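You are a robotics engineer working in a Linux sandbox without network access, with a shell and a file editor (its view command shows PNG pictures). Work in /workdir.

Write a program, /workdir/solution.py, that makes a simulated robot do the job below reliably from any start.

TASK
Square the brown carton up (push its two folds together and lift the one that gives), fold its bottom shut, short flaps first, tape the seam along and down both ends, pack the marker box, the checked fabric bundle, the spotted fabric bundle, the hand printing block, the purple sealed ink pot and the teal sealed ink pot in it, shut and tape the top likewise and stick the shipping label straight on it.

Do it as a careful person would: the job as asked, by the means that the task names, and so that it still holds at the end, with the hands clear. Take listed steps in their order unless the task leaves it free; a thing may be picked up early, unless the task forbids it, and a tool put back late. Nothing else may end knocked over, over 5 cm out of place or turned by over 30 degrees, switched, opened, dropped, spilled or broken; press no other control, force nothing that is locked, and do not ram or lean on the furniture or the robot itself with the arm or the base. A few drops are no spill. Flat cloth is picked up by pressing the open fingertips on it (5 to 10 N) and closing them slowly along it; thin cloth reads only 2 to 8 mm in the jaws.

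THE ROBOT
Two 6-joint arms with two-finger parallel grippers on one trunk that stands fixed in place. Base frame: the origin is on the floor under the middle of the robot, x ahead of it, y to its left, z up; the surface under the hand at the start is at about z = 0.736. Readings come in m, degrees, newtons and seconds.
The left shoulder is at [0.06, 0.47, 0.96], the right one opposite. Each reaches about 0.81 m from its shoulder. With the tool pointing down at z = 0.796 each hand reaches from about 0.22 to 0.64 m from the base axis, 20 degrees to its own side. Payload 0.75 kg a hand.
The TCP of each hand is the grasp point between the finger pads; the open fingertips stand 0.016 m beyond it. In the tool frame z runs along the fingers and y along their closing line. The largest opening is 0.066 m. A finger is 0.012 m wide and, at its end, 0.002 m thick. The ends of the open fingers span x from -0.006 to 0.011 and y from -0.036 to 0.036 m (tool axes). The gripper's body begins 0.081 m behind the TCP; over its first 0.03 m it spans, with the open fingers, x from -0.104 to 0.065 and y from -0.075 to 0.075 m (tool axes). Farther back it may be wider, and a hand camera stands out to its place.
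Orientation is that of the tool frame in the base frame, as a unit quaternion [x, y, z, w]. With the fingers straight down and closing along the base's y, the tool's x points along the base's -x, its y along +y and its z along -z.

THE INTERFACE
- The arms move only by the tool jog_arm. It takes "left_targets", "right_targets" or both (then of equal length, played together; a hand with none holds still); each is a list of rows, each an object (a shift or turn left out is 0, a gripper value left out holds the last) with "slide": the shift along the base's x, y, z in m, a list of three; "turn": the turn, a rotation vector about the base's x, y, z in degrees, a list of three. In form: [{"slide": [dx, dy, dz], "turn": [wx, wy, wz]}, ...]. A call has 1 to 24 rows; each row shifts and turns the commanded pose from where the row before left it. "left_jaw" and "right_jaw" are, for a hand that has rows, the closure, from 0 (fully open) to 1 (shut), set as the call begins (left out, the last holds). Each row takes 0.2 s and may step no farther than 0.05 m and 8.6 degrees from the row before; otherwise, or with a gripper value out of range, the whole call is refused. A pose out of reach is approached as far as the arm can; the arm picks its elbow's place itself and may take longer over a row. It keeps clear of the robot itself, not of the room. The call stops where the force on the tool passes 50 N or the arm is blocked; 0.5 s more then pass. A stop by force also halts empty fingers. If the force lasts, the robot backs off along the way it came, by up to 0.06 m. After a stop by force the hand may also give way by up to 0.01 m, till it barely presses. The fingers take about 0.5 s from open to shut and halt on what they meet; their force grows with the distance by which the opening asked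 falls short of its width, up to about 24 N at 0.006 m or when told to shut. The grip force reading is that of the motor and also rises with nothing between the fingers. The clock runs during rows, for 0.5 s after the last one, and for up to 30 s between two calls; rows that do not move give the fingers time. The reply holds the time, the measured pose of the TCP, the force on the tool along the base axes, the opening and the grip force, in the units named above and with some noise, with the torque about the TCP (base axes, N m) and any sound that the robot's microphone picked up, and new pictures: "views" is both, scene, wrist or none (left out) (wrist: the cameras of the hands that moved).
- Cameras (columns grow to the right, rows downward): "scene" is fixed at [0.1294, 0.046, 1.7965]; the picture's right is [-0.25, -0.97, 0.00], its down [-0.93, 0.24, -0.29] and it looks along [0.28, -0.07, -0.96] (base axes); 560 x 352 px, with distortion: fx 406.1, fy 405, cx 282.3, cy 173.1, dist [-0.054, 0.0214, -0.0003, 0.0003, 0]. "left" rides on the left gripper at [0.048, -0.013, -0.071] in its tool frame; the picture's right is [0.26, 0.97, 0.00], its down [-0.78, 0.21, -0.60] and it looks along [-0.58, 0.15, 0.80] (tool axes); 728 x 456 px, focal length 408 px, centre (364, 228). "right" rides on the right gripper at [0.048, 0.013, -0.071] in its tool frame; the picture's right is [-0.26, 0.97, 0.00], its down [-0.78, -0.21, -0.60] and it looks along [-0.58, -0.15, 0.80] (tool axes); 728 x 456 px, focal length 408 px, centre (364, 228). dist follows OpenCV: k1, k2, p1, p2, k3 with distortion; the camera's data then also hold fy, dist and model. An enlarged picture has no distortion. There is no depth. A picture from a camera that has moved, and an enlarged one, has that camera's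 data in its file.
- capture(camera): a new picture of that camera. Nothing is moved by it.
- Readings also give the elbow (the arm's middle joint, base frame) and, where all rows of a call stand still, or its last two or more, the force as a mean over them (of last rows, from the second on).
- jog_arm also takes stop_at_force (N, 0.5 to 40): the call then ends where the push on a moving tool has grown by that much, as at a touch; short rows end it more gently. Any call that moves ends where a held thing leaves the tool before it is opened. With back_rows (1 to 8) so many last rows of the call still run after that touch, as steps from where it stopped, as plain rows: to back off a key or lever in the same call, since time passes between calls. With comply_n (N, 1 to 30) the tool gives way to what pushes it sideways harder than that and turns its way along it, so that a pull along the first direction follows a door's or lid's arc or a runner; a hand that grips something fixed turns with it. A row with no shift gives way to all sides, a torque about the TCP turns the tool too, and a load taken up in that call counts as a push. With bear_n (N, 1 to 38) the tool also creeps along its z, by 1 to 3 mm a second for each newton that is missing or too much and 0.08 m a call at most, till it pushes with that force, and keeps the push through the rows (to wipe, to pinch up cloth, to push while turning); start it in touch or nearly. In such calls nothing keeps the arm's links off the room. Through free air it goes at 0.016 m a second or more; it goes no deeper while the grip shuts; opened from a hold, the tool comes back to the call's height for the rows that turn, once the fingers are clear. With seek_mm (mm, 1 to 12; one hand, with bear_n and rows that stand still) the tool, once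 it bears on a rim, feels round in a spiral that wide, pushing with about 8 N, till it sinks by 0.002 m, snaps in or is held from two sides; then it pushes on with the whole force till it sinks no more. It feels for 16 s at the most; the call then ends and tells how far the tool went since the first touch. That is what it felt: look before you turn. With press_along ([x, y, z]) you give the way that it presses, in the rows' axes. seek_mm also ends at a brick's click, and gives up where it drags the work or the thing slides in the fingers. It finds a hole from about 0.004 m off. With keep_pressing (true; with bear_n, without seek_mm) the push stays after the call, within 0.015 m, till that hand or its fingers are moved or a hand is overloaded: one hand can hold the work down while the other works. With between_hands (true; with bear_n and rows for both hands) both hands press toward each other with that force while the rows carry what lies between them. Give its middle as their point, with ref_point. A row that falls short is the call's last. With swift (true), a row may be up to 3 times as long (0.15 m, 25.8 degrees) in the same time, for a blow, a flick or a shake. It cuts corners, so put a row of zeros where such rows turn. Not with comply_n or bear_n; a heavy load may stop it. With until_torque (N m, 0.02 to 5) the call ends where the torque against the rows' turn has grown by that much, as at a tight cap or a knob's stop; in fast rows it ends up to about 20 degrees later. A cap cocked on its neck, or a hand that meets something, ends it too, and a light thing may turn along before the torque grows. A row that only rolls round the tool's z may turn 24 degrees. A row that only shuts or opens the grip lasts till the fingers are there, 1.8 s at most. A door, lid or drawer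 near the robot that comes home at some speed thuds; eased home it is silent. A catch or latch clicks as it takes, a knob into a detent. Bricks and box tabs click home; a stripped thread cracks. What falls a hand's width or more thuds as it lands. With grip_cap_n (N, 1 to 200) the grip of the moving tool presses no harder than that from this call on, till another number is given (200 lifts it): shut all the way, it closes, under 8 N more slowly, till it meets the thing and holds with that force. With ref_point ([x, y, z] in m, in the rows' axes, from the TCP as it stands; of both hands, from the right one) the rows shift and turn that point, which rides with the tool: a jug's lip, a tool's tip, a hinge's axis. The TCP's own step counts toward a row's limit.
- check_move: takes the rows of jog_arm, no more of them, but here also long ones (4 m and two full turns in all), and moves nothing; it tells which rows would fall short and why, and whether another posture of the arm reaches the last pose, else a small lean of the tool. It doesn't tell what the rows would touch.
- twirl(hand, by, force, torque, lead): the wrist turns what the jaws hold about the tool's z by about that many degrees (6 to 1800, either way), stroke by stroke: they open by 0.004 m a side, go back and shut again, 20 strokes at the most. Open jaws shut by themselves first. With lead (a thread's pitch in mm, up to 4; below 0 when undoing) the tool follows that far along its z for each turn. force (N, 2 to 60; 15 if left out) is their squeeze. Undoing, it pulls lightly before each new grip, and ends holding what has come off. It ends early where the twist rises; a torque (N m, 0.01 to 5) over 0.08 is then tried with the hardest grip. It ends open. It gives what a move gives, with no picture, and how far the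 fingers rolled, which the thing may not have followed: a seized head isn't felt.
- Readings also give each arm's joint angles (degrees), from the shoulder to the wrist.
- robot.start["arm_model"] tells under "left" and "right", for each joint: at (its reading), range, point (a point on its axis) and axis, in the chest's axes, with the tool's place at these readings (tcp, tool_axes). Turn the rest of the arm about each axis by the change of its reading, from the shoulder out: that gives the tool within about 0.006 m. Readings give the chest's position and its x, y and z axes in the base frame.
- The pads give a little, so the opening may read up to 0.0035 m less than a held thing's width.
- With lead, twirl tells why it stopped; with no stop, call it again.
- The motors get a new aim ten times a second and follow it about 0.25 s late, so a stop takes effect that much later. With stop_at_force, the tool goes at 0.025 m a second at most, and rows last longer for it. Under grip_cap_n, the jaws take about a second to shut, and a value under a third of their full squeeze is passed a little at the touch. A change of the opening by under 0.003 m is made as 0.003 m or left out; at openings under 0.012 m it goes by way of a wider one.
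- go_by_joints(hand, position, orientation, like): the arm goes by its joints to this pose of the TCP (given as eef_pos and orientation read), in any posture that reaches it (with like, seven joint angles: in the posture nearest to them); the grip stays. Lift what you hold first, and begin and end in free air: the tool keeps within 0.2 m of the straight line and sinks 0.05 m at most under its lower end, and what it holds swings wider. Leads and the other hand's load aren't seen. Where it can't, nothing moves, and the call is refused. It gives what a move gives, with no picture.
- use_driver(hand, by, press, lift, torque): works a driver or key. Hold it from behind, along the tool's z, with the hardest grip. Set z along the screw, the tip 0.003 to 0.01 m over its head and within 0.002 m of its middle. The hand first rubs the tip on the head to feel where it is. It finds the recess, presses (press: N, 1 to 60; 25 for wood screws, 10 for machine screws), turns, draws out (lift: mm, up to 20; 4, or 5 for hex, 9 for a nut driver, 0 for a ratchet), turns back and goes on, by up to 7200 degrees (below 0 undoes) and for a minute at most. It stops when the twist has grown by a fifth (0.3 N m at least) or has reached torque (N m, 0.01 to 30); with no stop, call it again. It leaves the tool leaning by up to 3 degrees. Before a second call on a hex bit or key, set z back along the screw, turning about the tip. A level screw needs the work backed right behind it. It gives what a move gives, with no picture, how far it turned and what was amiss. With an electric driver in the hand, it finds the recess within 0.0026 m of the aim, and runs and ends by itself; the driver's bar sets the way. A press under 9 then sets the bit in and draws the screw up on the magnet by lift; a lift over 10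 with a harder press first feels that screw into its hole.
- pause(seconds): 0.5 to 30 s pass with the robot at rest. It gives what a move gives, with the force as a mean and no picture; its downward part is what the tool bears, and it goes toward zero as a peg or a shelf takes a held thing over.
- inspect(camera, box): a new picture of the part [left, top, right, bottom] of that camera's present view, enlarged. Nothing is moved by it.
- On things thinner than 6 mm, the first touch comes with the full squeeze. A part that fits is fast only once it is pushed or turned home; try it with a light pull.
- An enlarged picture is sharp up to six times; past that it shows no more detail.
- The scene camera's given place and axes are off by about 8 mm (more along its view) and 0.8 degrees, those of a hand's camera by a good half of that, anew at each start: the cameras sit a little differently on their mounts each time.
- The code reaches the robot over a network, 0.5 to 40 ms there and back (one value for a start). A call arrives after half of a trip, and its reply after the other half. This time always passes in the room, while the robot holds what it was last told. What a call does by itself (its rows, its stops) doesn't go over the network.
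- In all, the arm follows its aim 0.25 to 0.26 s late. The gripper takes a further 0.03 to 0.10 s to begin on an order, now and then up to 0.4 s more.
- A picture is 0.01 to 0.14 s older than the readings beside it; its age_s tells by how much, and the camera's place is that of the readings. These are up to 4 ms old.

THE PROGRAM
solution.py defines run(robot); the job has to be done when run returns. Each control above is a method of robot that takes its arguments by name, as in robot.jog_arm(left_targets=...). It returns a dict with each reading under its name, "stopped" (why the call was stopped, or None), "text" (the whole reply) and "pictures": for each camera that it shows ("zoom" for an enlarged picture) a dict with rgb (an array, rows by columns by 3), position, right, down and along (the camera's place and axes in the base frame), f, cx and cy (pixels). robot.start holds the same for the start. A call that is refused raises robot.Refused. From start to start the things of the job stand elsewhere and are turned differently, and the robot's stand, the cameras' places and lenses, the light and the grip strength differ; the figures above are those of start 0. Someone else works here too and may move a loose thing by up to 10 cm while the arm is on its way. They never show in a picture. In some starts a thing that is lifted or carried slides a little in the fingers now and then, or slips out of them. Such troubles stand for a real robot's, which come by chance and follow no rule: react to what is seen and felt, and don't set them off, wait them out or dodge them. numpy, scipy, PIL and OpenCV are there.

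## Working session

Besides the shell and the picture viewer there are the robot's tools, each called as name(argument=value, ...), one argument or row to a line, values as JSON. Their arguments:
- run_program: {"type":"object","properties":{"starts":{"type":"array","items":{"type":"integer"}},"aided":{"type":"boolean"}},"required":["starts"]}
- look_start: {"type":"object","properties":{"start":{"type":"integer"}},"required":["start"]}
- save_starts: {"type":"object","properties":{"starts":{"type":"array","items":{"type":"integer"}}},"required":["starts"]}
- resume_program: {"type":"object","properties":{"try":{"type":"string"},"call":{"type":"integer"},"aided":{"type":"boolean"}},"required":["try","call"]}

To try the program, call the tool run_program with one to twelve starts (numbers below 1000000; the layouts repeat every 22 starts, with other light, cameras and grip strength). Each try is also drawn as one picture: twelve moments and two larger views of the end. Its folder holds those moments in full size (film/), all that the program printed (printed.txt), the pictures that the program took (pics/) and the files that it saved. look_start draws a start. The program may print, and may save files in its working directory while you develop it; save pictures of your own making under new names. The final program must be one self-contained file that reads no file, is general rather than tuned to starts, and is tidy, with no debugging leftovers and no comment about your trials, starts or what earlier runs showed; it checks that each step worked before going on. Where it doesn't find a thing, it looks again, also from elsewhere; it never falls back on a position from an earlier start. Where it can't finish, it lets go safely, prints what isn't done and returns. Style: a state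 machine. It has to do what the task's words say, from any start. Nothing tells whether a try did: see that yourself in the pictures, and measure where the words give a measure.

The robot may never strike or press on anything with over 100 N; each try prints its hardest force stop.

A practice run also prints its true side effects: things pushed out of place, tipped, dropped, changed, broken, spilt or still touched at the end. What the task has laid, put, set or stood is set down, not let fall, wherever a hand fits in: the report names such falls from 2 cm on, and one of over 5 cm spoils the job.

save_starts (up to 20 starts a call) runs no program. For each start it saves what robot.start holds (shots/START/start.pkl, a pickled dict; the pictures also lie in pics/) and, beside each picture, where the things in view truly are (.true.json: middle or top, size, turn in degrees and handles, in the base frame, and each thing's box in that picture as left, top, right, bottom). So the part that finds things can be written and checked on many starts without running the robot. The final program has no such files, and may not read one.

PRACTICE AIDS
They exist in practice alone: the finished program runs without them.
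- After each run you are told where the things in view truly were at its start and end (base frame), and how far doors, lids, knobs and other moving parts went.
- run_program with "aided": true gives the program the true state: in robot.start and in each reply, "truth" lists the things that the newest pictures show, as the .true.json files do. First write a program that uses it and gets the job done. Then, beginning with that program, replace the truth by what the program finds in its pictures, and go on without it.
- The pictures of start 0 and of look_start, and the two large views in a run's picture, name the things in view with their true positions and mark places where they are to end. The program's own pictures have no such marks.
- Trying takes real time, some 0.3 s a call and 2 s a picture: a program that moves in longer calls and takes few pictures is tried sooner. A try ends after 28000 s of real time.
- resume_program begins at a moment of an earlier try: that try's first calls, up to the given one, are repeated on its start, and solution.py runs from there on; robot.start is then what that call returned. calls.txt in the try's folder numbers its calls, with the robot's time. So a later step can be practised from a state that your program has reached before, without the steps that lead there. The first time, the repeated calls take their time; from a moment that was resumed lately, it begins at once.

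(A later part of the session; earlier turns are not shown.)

```bash
cd /workdir; wc -l src/*.py dev/*.py; sed -n 1,560p src/60_job.py
```

```text
   225 src/10_geometry.py
   330 src/20_rig.py
   164 src/30_calibration.py
   124 src/40_sight.py
    86 src/45_things.py
   181 src/50_carton.py
  1102 src/60_job.py
    31 dev/ana.py
     1 dev/arg.py
    43 dev/b0.py
    21 dev/b1.py
    14 dev/b2.py
    23 dev/b3.py
    19 dev/b4.py
    22 dev/b5.py
    12 dev/b6.py
    14 dev/b7.py
    77 dev/base.py
    16 dev/brief.py
    13 dev/c1.py
    25 dev/c2.py
    19 dev/col.py
    34 dev/cv.py
    60 dev/dry.py
    21 dev/dryall.py
    26 dev/e1.py
    23 dev/e2.py
    15 dev/e3.py
    16 dev/e4.py
    39 dev/e5.py
     6 dev/ed.py
   123 dev/explore.py
    29 dev/f0.py
    24 dev/f1.py
    22 dev/f2.py
    21 dev/f3.py
    13 dev/fine.py
    56 dev/fit.py
    21 dev/forces.py
    17 dev/g1.py
    16 dev/g2.py
    15 dev/g3.py
    13 dev/gun.py
    65 dev/hooks.py
   129 dev/jobhooks.py
    24 dev/k1.py
    16 dev/l1.py
    15 dev/l2.py
    10 dev/lay.py
    29 dev/lib.py
    16 dev/m1.py
    12 dev/p1.py
    51 dev/pick_poses.py
    22 dev/q1.py
    18 dev/q2.py
     5 dev/q3.py
    14 dev/q4.py
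     8 dev/rl.py
    43 dev/s1.py
    43 dev/s2.py
    30 dev/s3.py
    48 dev/s4.py
    11 dev/s5.py
    83 dev/sfm.py
    12 dev/slots.py
    16 dev/sq.py
    21 dev/sway.py
     5 dev/t.py
    35 dev/t0.py
    16 dev/t1.py
     3 dev/t2.py
    17 dev/t3.py
    29 dev/t4.py
    16 dev/t5.py
    11 dev/tf.py
    17 dev/tr.py
    18 dev/u1.py
    17 dev/u2.py
    11 dev/x.py
    14 dev/x1.py
  4122 total


# ----------------------------------------------------------------- the job

LYING_X, FOLDING_Y = 0.475, -0.045


def lifted(side, pose, height):
    """A hand's pose that much higher, drawn in toward the shoulder if need be."""
    wrist = pose.at(0, 0, -HAND) + height * UP - shoulder(side)
    surplus = max(norm(level(wrist)) - math.sqrt(0.575 ** 2 - wrist[2] ** 2), 0)
    return pose.moved(height * UP - surplus * unit(level(wrist)))


def raised(side, q, height):
    """The same for a posture, with the wrist's joints unchanged."""
    return np.r_[posture(side, lifted(side, tool_pose(side, q), height))[:3], q[3:]]


class Job:
    """A state machine: each state is a method that does one step, checks it and returns the next state. A failed
    check raises Trouble; each stage of the job names a state that then sees how things stand and picks up from there."""

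    MOST_MISHAPS = 4

    def __init__(self, robot):
        self.rig = Rig(robot)
        self.left, self.right = self.rig.arms
        self.goods, self.gun, self.label = goods(), tape_gun(), shipping_label()
        self.stages = [("find the things", "review_table"),
                       ("square the carton up", "review_tube"),
                       ("fold and tape its bottom", "review_flaps"),
                       ("turn it over", "review_box"),
                       *((f"pack the {good.name}", "review_good") for good in self.goods),
                       ("fold and tape its top", "review_flaps"),
                       ("stick the label on", "review_label")]
        self.table, self.crease_strength, self.mishaps = TABLE, 1.1, 0
        self.edge = self.carton = self.crease_site = self.standing_sites = self.taping_sites = None
        self.gun_in_hand = self.gun_rest = self.pick = self.slant = None
        self.creased, self.rips, self.lid_held, self.label_laid = np.zeros(4), Counter(), False, False

    def run(self):
        state = self.get_ready
        while state:
            state = self.step(state)
        print("Not done: " + "; ".join(task for task, _ in self.stages) if self.stages else "All done.")

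    def step(self, state):
        try:
            return state()
        except Trouble as trouble:
            print(f"{state.__name__}: {trouble}")
            self.mishaps += 1
            if self.mishaps <= self.MOST_MISHAPS:
                return getattr(self, self.stages[0][1])
            return self.give_up if self.mishaps <= self.MOST_MISHAPS + 3 else None

    def end_stage(self):
        self.stages.pop(0)
        self.mishaps, self.creased, self.rips = 0, np.zeros(4), Counter()

    def give_up(self):
        self.put_down_gun()
        self.put_down_good()
        self.withdraw(self.right, self.left)

    # ---- clearing the hands

    def park(self, *arms):
        for arm in arms:
            arm.relax()
        self.rig.swing({arm: PARKED for arm in arms})

    def rise(self, arm, height=0.23):
        """Raise a hand's fingertips straight up to a height above the table."""
        arm.relax()
        track = [arm.goal_q]
        for _ in np.arange(arm.goal.at(*TIP)[2], self.table + height, 0.015):
            q = joints_for(arm.side, lifted(arm.side, tool_pose(arm.side, track[-1]), 0.015), track[-1])[0]
            track.append(q if ease(q) > -3 and np.abs(q - track[-1]).max() < 8 else raised(arm.side, track[-1], 0.015))
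        self.rig.play({arm: track})

    def withdraw(self, *arms):
        """Let go, back away and park, one hand after the other; a hand that holds the carton goes last."""
        for arm in sorted(arms, key=lambda arm: arm.holds):
            arm.relax()
            if np.abs(arm.goal_q - PARKED).max() > 5:
                self.rig.hold(arm)
                self.rig.grip({arm: min(arm.opening + 0.016, WIDE)}, grip_cap_n=200)
                for length in (0.06, 0.03):
                    clear = arm.goal.moved(0.01 * UP - length * arm.goal.R[:, 2])
                    if ease(joints_for(arm.side, clear, arm.goal_q)[0]) > -6 and clear.at(0, 0, -HAND)[0] > 0.15:
                        self.rig.move({arm: clear}, speed=0.05)
                        break
                self.rise(arm, 0.32)
                self.park(arm)
            self.rig.go_by_joints(arm, PARKED)
            self.lid_held &= arm is self.right

    # ---- looking

    def views_of_table(self, arm, near):
        """One view after another: from above, then from a free hand in other postures."""
        if near:
            yield self.rig.overlook(near.p, 0.2)
        for y in (0.35, 0, 0.6, -0.35):
            yield self.rig.overlook(vec(0.48, y * arm.side, self.table), 0.26)
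        for q in SURVEY[[13, 4, 12, 6]]:
            self.rig.swing({arm: q})
            view = self.rig.look(arm)
            self.park(arm)
            yield view

    def find(self, thing, arm, height=0.0):
        for view in self.views_of_table(arm, thing.pose):
            pose = thing.search(view, arm.table + height)
            if pose:
                close = self.rig.overlook(pose.at(*thing.middle), 0.07 + norm(thing.high - thing.low) / 2)
                thing.pose = thing.refine([view, close], pose)
                return
        raise Trouble(f"the {thing.name} is not to be seen")

    @staticmethod
    def confirm(thing, view, within=0.012):
        """Make sure, with a hand about to take a thing, that it still lies where it was seen."""
        pose = thing.refine([view], thing.pose)
        shift = norm(pose.at(*thing.middle) - thing.pose.at(*thing.middle))
        if share(view, thing.colours, outline(view, thing.at(pose))) < 0.2 or shift > within:
            raise Trouble(f"the {thing.name} has been moved")

    def confirm_carton(self, folds=OPEN_FLAPS):
        """The same for the carton, however it stands or lies."""
        middle = self.carton.middle
        view = self.rig.overlook(middle, 0.25)

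        def pieces(x, y, yaw):
            return self.carton._replace(pose=self.carton.pose.swung(middle, UP, yaw).moved(vec(x, y, 0))).pieces(folds)

        x, y, yaw = fit([view], CARD, pieces, (0, 0, 0), (0.01, 0.01, 4), stiffness=100)
        if math.hypot(x, y) > 0.009 or abs(yaw) > 4:
            raise Trouble("the carton has been moved")

    def check_carton(self, view, pieces):
        region = outline(view, pieces)
        bare = cv2.erode(np.uint8(view.painted("table")), np.ones((7, 7), np.uint8))
        if share(view, CARD, region) < 0.3 or bare[region > 0].mean() > 0.03:
            raise Trouble("the carton is not as it should be")

    def spot_carton(self, height):
        """A view of the whole working place, and the middle of the carton in it if its top is so high."""
        view = self.rig.overlook(vec(0.45, 0, self.table), 0.4)
        spots = blobs(view, CARD, self.table + height, 0.35)
        if not len(spots):
            raise Trouble("the carton is not to be seen")
        return view, spots[0]

    def see_flat_carton(self):
        view, spot = self.spot_carton(0)
        x, y, yaw = fit([view], ("card",), lambda *place: flat_carton(*place, self.table), (*spot[:2], 0), (0.03, 0.03, 12))
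        self.carton = Carton(lying(x, y, self.table, yaw, 2), 2, False)
        self.check_carton(view, self.carton.pieces())
        return view

    def see_lying_carton(self, middle, *corner):
        def carton(x, y, yaw, corner=90):
            return Carton(lying(x, y, self.table, yaw, max(corner, 2)), max(corner, 2), self.carton.upright)

        view = self.rig.overlook(middle, 0.28)
        self.carton = carton(*fit([view], CARD, lambda *numbers: carton(*numbers).pieces(),
                                  (*middle[:2], 0, *corner), (0.02, 0.02, 6, 8)[:3 + len(corner)]))
        self.check_carton(view, self.carton.pieces())

    def see_carton(self, folds=OPEN_FLAPS, sheared=False):
        """Find the standing carton near where it was."""
        def carton(x, y, yaw, corner=90):
            return Carton(placed(x, y, self.table, yaw), corner, self.carton.upright)

        view, count = self.rig.overlook(self.carton.middle, 0.23), 3 + sheared
        if sheared:
            self.carton = max(map(self.carton.sheared, range(15, 100, 5)),
                              key=lambda option: np.vdot(view.evidence(CARD), outline(view, option.pieces(folds))))
        guess, steps = (*self.carton.pose.p[:2], self.carton.pose.yaw, self.carton.corner), (0.012, 0.012, 5, 6)
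        self.carton = carton(*fit([view], CARD, lambda *numbers: carton(*numbers).pieces(folds), guess[:count], steps[:count]))
        self.check_carton(view, self.carton.pieces(folds))
        return view

    def stands_at(self, site):
        return norm(level(self.carton.pose.p - site.p)) < 0.025 and abs(self.carton.pose.yaw - site.yaw) < 8

    # ---- getting ready

    def get_ready(self):
        rig = self.rig
        for arm in rig.arms:
            rig.go_by_joints(arm, PARKED)
        hand_views = calibrate(rig)
        view = self.see_flat_carton()
        guess = (*self.carton.middle[:2], bearing(-self.carton.pose.R[:, 2]), TABLE)
        self.table = fit([view] + hand_views[6:12] + hand_views[20:26], ("card",), flat_carton, guess, (0.004, 0.004, 1, 0.006))[3] + 0.002
        self.left.table = self.right.table = self.table
        self.edge = table_edge(view, self.table)
        return self.take_stock

    def take_stock(self):
        """Find all things, and choose where the carton is to stand."""
        for thing in self.goods:
            self.find(thing, self.left)
        self.find(self.gun, self.right, GUN_HEIGHT)
        self.find(self.label, self.right, LABEL_HEIGHT)
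        edge = self.edge.at(0, -self.edge.p[1] - 0.08, 0)[0]
        ahead = np.clip(edge + 0.075, 0.41, 0.45) - shoulder(-1)[0]
        self.taping_sites = []
        for reach in (0.548, 0.575):
            aside = min(math.sqrt(reach ** 2 - ahead ** 2), 0.43)
            self.taping_sites.append(placed(*(shoulder(-1)[:2] + (ahead, aside)), self.table, atan2(aside, ahead)))

        near = max(edge + 0.055, 0.35)

        def room(y):
            folds = np.array(list(itertools.product(np.arange(near - 0.14, LYING_X + 0.14, 0.02),
                                                    (y - 2 * HALF_WIDE, y + 2 * HALF_LONG), [self.table])))
            hands = [self.room_at_folds(vec(x, y, self.table + BOARD), 0) for x in np.linspace(near, LYING_X, 4)]
            return min(self.room(folds), *hands, 0.03) - 0.01 * abs(y + 0.05)

        self.crease_site = vec(near, max(np.arange(-0.15, 0.03, 0.005), key=room), BOARD)
        ahead = np.clip(edge + 0.1, 0.385, 0.42)
        self.standing_sites = [placed(ahead, min(self.crease_site[1] - 0.01, FOLDING_Y), self.table, -4),
                               placed(ahead, 0.6 * (ahead - 0.385), self.table, 2)]
        self.end_stage()
        return self.line_up

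    def review_table(self):
        self.withdraw(*self.rig.arms)
        return self.get_ready if self.mishaps > 1 or not self.edge else self.take_stock

    def room(self, points, but=None):
        """How far some points keep from the loose things on the table."""
        return clearance(points, [piece for thing in (*self.goods, self.gun) if thing is not but for piece in thing.at(thing.pose)])

    def room_at_folds(self, crease, yaw):
        return self.room(np.vstack([pose.points(hand_points(WIDE)) for pose in straddle(crease, yaw, 2, 0.008)]))

    # ---- opening the carton

    def feel_table(self, poses):
        """Lower the outer fingertips onto the table and note its height for each hand."""
        for depth in np.arange(0.003, 0.02, 0.0025):
            self.rig.move({arm: pose.moved(-depth * UP) for arm, pose in poses.items()}, speed=0.02)
            for arm in poses:
                arm.table = arm.pose.at(*arm.push_point)[2]
            poses = {arm: pose for arm, pose in poses.items() if arm.lag()[2] > -0.004}
            if not poses:
                break
        felt = [arm.table for arm in self.rig.arms]
        if poses or np.abs(np.subtract(felt, self.table)).max() > 0.0075:
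            self.left.table = self.right.table = self.table
            raise Trouble("the fingers did not come down on the table")
        self.table = np.mean(felt)

    def at_folds(self, crease, yaw, corner=2, gap=0.0):
        return {arm: pose.moved(arm.table * UP) for arm, pose in zip(self.rig.arms, straddle(crease, yaw, corner, gap))}

    def squeeze(self, stations, force, seat=0, speed=0.06):
        """Push the folds together, and toward the crease that the carton rests on, while the hands go through
        stations (crease, yaw, corner); gives their distance."""
        arms, poses = self.rig.arms, [self.at_folds(*station) for station in stations]
        crease, yaw = stations[-1][:2]
        for arm in arms:
            down_the_wall = unit(crease + arm.table * UP - poses[-1][arm].at(*arm.push_point))
            arm.push = seat * down_the_wall - arm.side * force * heading(yaw + 90)
        self.rig.move({arm: [pose[arm] for pose in poses] for arm in arms}, speed=speed)
        return norm(np.subtract(*(arm.pose.at(*arm.push_point) for arm in arms)))

    def line_up(self):
        """Take the flat carton between the hands, where they have room, and slide it straight before the robot."""
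        rig, arms, site = self.rig, self.rig.arms, self.crease_site
        self.see_flat_carton()
        yaw = bearing(-self.carton.pose.R[:, 2])
        crease = level(self.carton.middle) - (HALF_LONG - HALF_WIDE) * heading(yaw + 90) + BOARD * UP

        def stations(along):
            start, end = crease + along * heading(yaw), site + along * X
            return [(start + (end - start) * done, yaw * (1 - done)) for done in np.linspace(0, 1, 6)]

        def room(along):
            return min(0.012, *(self.room_at_folds(p + self.table * UP, turn) for p, turn in stations(along))) - 0.02 * abs(along)

        way = stations(max(np.arange(-0.1, 0.041, 0.01), key=room))
        crease, end = way[0][0], way[-1][0]
        for arm in arms:
            arm.push_point = TIP + arm.side * WIDE / 2 * Y
        over = self.at_folds(crease + 0.1 * UP, yaw, gap=0.008)
        rig.swing({arm: posture(arm.side, pose) for arm, pose in over.items()}, jaws=dict.fromkeys(arms, WIDE))
        rig.settle(*arms, within=0.002)
        self.confirm_carton()
        rig.move(self.at_folds(crease + 0.01 * UP, yaw, gap=0.008), speed=0.06)
        rig.settle(*arms)
        self.feel_table({arm: pose.moved((arm.table - pose.at(*arm.push_point)[2]) * UP) for arm, pose in over.items()})
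        rig.move(self.at_folds(crease + 0.001 * UP, yaw, gap=0.008), speed=0.02)
        rig.move(self.at_folds(crease, yaw), speed=0.02)
        self.squeeze([(crease, yaw)], 4)
        span = self.squeeze(way[1:], 4, speed=0.03)
        if abs(span - 2 * (HALF_LONG + HALF_WIDE)) > 0.009:
            raise Trouble("the carton is not between the hands")
        for arm in arms:
            arm.relax()
        for place in (end, site):
            rig.move(self.at_folds(place, 0, gap=0.005), speed=0.04)
        return self.square_up

    def square_up(self):
        """Push the two folds together, lift them until the carton is square, and lay it down again."""
        rig, arms, site = self.rig, self.rig.arms, self.crease_site

        def squeeze(corners, force, seat=0):
            return self.squeeze([(site, 0, corner) for corner in corners], force, seat)

        rig.settle(*arms)
        flat = [squeeze([2], force) for force in (0, 5, 9)][-1]
        squeeze([6, 12, 18], 9)
        if not any(flat - squeeze([18], force) > 0.002 + 0.00005 * force for force in (14, 18, 22, 25)):
            squeeze([18], 9)
            squeeze([12, 6, 2], 5)
            raise Trouble("the folds do not give")
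        for corner, force in ((18, 12), (22, 10), (30, 8)):
            squeeze([corner], force)
        site = vec(LYING_X, *site[1:])
        squeeze([30], 7, 1)
        squeeze([38], 5, 5)
        for corners in ([50, 62], [70, 78], [87], [96], [87, 78], [64, 50, 40]):
            squeeze(corners, 2, 8)
            if any(arm.lag() @ unit(arm.push) < -0.008 for arm in arms):
                break
        for arm in arms:
            arm.relax()
        rig.move({arm: [arm.goal.moved(vec(0, 0.02 * arm.side, 0)), arm.goal.moved(vec(0, 0.06 * arm.side, 0.025))] for arm in arms}, speed=0.05)
        rig.move({arm: arm.goal.moved(0.13 * UP) for arm in arms})
        self.park(*arms)
        self.see_lying_carton(site + vec(0, 0.05, self.table + 0.05), 30)
        return self.stand_up

    def stand_up(self):
        """Take the lying carton by the upper flap of its near end and stand it on its far end."""
        rig, right = self.rig, self.right
        square = self.carton.sheared(90)
        pinch = square.back_pinch(-28)
        pinch = pinch.moved((square.back_pinch(0).p[2] - pinch.p[2]) * UP)
        before = pinch.moved(-0.055 * pinch.R[:, 2])
        rig.swing({right: posture(-1, before.moved(0.1 * UP), -1)}, jaws={right: 0.056})
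        rig.move({right: before})
        self.confirm_carton()
        rig.move({right: pinch}, speed=0.08)
        rig.grip({right: SHUT})
        rig.move({right: square.back_pinch(-18)}, speed=0.05)
        self.check_pinch(right)
        site = self.standing_sites[self.carton.upright]
        site = site.moved((right.table - site.p[2]) * UP)
        rig.cross(right, standing_track(right.goal_q, self.carton, site))
        rig.settle(right)
        self.carton = square._replace(pose=site)
        rig.move({right: [self.carton.back_pinch(0).moved(height * UP) for height in (0.008, -0.002)]}, speed=0.03)
        rig.move({right: self.carton.back_pinch(-3).moved(max(-right.lag()[2], 0) * UP)}, speed=0.03)
        self.check_pinch(right)
        self.see_carton(sheared=not self.carton.upright)
        return self.let_go if self.carton.upright else self.crease_walls

    def crease_walls(self):
        """The open tube springs back askew: shear it well past square by its long flaps, so that it stays open."""
        rig, left, right = self.rig, self.left, self.right
        start, back = self.carton, right.goal
        rig.swing({left: posture(1, start.front_pinch.moved(0.07 * UP), -1)}, jaws={left: 0.03})
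        rig.settle(left)
        rig.move({left: start.front_pinch}, speed=0.06)
        rig.grip({left: SHUT})
        self.check_pinch(left)

        def shift(corner):
            y = start.sheared(90).pose.p[1]
            return (np.interp(corner, [min(start.corner, 80), 90, 140], [y, FOLDING_Y, FOLDING_Y + 0.025]) - y) * Y

        for corners, force in (((58, 74, 90), 1.4), ((105, 120, 130, 140), 2.6), ((120, 105, 88), 0)):
            for arm in rig.arms:
                arm.push_point, arm.push = TIP, -arm.side * force * start.pose.R[:, 1]
            rig.move({left: [start.sheared(corner).front_pinch.moved(shift(corner)) for corner in corners],
                      right: [back.moved(shift(corner)) for corner in corners]}, speed=0.06)
        rig.grip({left: 0.03})
        rig.move({left: [left.goal.moved(vec(0, aside, 0.06)) for aside in (0.01, 0.16)]}, speed=0.1)
        self.carton = start._replace(pose=start.pose.moved(shift(90)))
        self.see_carton(sheared=True)
        if not self.carton.square:
            raise Trouble("the carton does not stay square")
        if self.stages[0][1] == "review_tube":
            self.end_stage()
        return self.fold_left

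    def review_tube(self):
        """See whether the open tube is still flat, lies or stands."""
        self.withdraw(*self.rig.arms)
        view, spot = self.spot_carton(0.05)

        def standing(x, y, yaw, corner):
            return Carton(placed(x, y, self.table, yaw), corner, False)

        def lying_down(x, y, yaw, corner):
            return Carton(lying(x, y, self.table, yaw, max(corner, 2)), max(corner, 2), False)

        def fitted(shape, corner):
            return shape(*fit([view], CARD, lambda *numbers: shape(*numbers).pieces(), (*spot[:2], 0, corner), (0.03, 0.03, 12, 12)))

        self.carton = max(fitted(lying_down, 15), fitted(standing, 40), fitted(standing, 100),
                          key=lambda carton: np.vdot(view.evidence(CARD) - 0.2, outline(view, carton.pieces())))
        self.check_carton(view, self.carton.pieces())
        if self.carton.pose.R[2, 2] > 0.5:
            return self.brace
        return self.line_up if self.carton.corner < 16 else self.stand_up

    @staticmethod
    def check_pinch(arm):
        if not 0.0012 < arm.opening < 0.008:
            raise Trouble(f"the {arm.name} hand does not hold the flap")

    # ---- folding the flaps

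    def bend(self, stroke, folds, brace=None):
        """Fold a flap with the force that its crease takes, while the other hand braces the carton against it."""
        arm, rest = stroke.arm, self.creased[stroke.flap.index] / 2
        for fold in folds:
            outward, force = stroke.flap.outward(fold), stroke.force(fold - rest) * self.crease_strength
            arm.push_point, arm.push = TIP + stroke.aside * Y, -force * outward
            goals, ways = {arm: stroke.pose(fold)}, {arm: -outward}
            if brace:
                brace.push_point, brace.push = brace.goal.local(stroke.point(fold)), force * level(outward)
                goals[brace], ways[brace] = brace.goal, level(outward)
            self.rig.move(goals, speed=0.04)
            if any(norm(hand.goal.p - hand.pose.p) > 0.018 for hand in goals):
                raise Trouble("the flap does not give")
            self.creased[stroke.flap.index] = max(fold, 2 * rest)
            lack = sum(hand.lag() @ way for hand, way in ways.items()) / sum((hand.give(way) for hand, way in ways.items()), 0.001)
            self.crease_strength = np.clip(self.crease_strength + 0.6 * lack / stroke.force(max(fold, 20)), 0.55, 1.7)

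    @property
    def sprung(self):
        """The flaps' folds when no hand holds them; a long flap that leans in traps the short ones."""
        folds = self.creased / 2
        return (85, 85, *folds[BACK:]) if folds[BACK] > 15 else folds

    def press_lid(self, arm):
        """Bear down on the shut flaps."""
        arm.relax(-15 * UP)
        self.rig.hold(*self.rig.arms, rows=2)
        if abs(arm.lag()[2]) > 0.009:
            raise Trouble(f"the {arm.name} hand does not rest on the shut flaps")

    def brace(self):
        """Hold the standing carton by its back flap, and draw it to its place if it has strayed."""
        rig, right = self.rig, self.right
        self.see_carton(self.sprung, sheared=not self.carton.upright)
        pinch = self.carton.back_pinch(0)
        over = pinch.moved(self.carton.pose.R @ vec(0, -0.035, 0.06))
        rig.swing({right: posture(-1, over.moved(self.carton.pose.R @ vec(-0.03, -0.065, 0.01)))}, jaws={right: 0.046})
        rig.move({right: over}, speed=0.08)
        rig.settle(right, within=0.002)
        self.confirm_carton(self.sprung)
        rig.move({right: pinch}, speed=0.06)
        rig.grip({right: SHUT})
        self.check_pinch(right)
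        site = self.standing_sites[1] if self.carton.upright else placed(self.standing_sites[0].p[0], FOLDING_Y, self.table, -4)
        placed_well = Carton(site, 90, self.carton.upright).sheared(self.carton.corner)
        if not self.stands_at(placed_well.pose):
            self.carton = placed_well
            rig.move({right: [pinch.moved(0.003 * UP), self.carton.back_pinch(0).moved(0.003 * UP), self.carton.back_pinch(0)]}, speed=0.04)
            rig.settle(right, within=0.003)
            self.see_carton(self.sprung, sheared=not self.carton.upright)
        if self.carton.upright and self.goods:
            return self.let_go
        return self.fold_left if self.carton.square else self.crease_walls

    @property
    def left_stroke(self):
        flap = self.carton.flaps[LEFT]
        return Stroke(self.left, flap, 0.05, HALF_WIDE - 0.016, pitched(flap.inward, STRADDLE), -0.019)

    def fold_left(self):
        """Shut the left flap with the front finger, from so near the back wall that the push does not shear the tube.
        The jaws then stand astride the back flap, and pinch it."""
        rig, left, right = self.rig, self.left, self.right
        self.carton = self.carton.sheared(90)
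        stroke = self.left_stroke
        rig.swing({left: posture(1, stroke.pose(0, 0.04).moved(0.08 * UP), -1)}, jaws={left: -2 * stroke.aside})
        rig.move({left: stroke.pose(0, 0.04)}, speed=0.08)
        rig.settle(left)
        rig.move({left: stroke.pose(0)}, speed=0.05)
        self.bend(stroke, (5, 15, 30, 45, 60, 75), right)
        right.relax()
        left.push = left.push * 0.6
        rig.move({left: stroke.pose(90), right: right.goal}, speed=0.04)
        rig.settle(left, within=0.002, gain=0.5)
        rig.grip({left: SHUT})
        self.check_pinch(left)
        left.relax()
        rig.grip({left: SHUT, right: 0.046})
        rig.move({right: [right.goal.moved(self.carton.pose.R @ shift) for shift in (vec(0, -0.035, 0.06), vec(-0.03, -0.1, 0.07))]}, speed=0.08)
        self.park(right)
        self.see_carton((80, *self.sprung[RIGHT:]), sheared=True)
        if not self.carton.square:
            self.creased[LEFT] = 0
            raise Trouble("the carton has gone out of square")
        return self.fold_right

    def fold_right(self):
        """Shut the right flap, and lever the back flap over both short ones so that it holds them down."""
        rig, left, right, axes = self.rig, self.left, self.right, self.carton.pose.R
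        stroke = Stroke(right, self.carton.flaps[RIGHT], 0.06, 0.02, axes @ pitched(Y, 64))
        rig.swing({right: posture(-1, stroke.pose(0, 0.02).moved(0.07 * UP))}, jaws={right: SHUT})
        rig.move({right: [stroke.pose(0, 0.02), stroke.pose(0, 0.003)]}, speed=0.08)
        self.bend(stroke, (15, 30, 45, 60, 75, 88), left)
        left.relax()
        back = self.carton.flaps[BACK]
        left.push_point, left.push, pinch = left.goal.local(back.hinge), -6 * UP, left.goal
        for fold, torque in ((20, 0.5), (LEVERED, 0.6)):
            left.twist = torque * back.axis
            rig.move({left: pinch.swung(back.hinge, back.axis, fold)}, speed=0.04)
        self.creased[BACK] = LEVERED
        self.check_pinch(left)
        right.relax()
        rig.move({right: [right.goal.moved(axes @ shift) for shift in (vec(0, -0.02, 0.025), vec(-0.01, -0.08, 0.04), vec(-0.01, -0.08, 0.11))]}, speed=0.08)
        return self.carry_over

    def carry_over(self):
        """Carry the carton by its long flaps to where the tape gun can get round it."""
        rig, left, right = self.rig, self.left, self.right
        self.see_carton((88, 88, LEVERED, 0))
        site, pinch = self.taping_sites[self.carton.upright], self.carton.pinch(-1)
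        rig.move({right: pinch.moved(0.06 * UP)}, jaws={right: 0.036})
        rig.move({right: pinch}, speed=0.06)
        rig.grip({right: SHUT})
        self.check_pinch(right)
        start = self.carton.pose
        site = site.moved((start.p[2] - site.p[2]) * UP)
        way = [start.toward(site, done).moved(0.008 * UP) for done in np.linspace(0, 1, 7)] + [site]
        left.relax()
        rig.move({arm: [pose.then(start.inverse().then(arm.goal)) for pose in way] for arm in rig.arms}, speed=0.05)
        left.relax(-6 * UP)
        rig.hold(left)
        self.check_pinch(left)
        rig.grip({right: 0.036})
        rig.move({right: [right.goal.moved(0.055 * UP), right.goal.moved(site.R @ vec(-0.04, 0, 0.055))]}, speed=0.08)
        self.carton = self.carton._replace(pose=site)
        self.see_carton((88, 88, LEVERED, 0))
        return self.fold_front

    def fold_front(self):
        """Shut the front flap with one finger; the other one then backs the front wall."""
        rig, left, right = self.rig, self.left, self.right
        stroke = Stroke(right, self.carton.flaps[FRONT], 0.055, 0.045, self.carton.pose.R @ rot(Y, -20) @ pitched(Y, 30), -WIDE / 2)
        rig.move({right: [stroke.pose(0, 0.03).moved(0.04 * UP), stroke.pose(0, 0.02), stroke.pose(0, 0.002)]}, speed=0.1, jaws={right: WIDE})
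        self.bend(stroke, range(15, 91, 15), left)
        left.relax()
        right.relax(self.carton.pose.R @ vec(0, -2.5, -4))
        rig.move({left: left.goal, right: stroke._replace(along=-0.04).pose(90, 0.003)}, speed=0.06)
```

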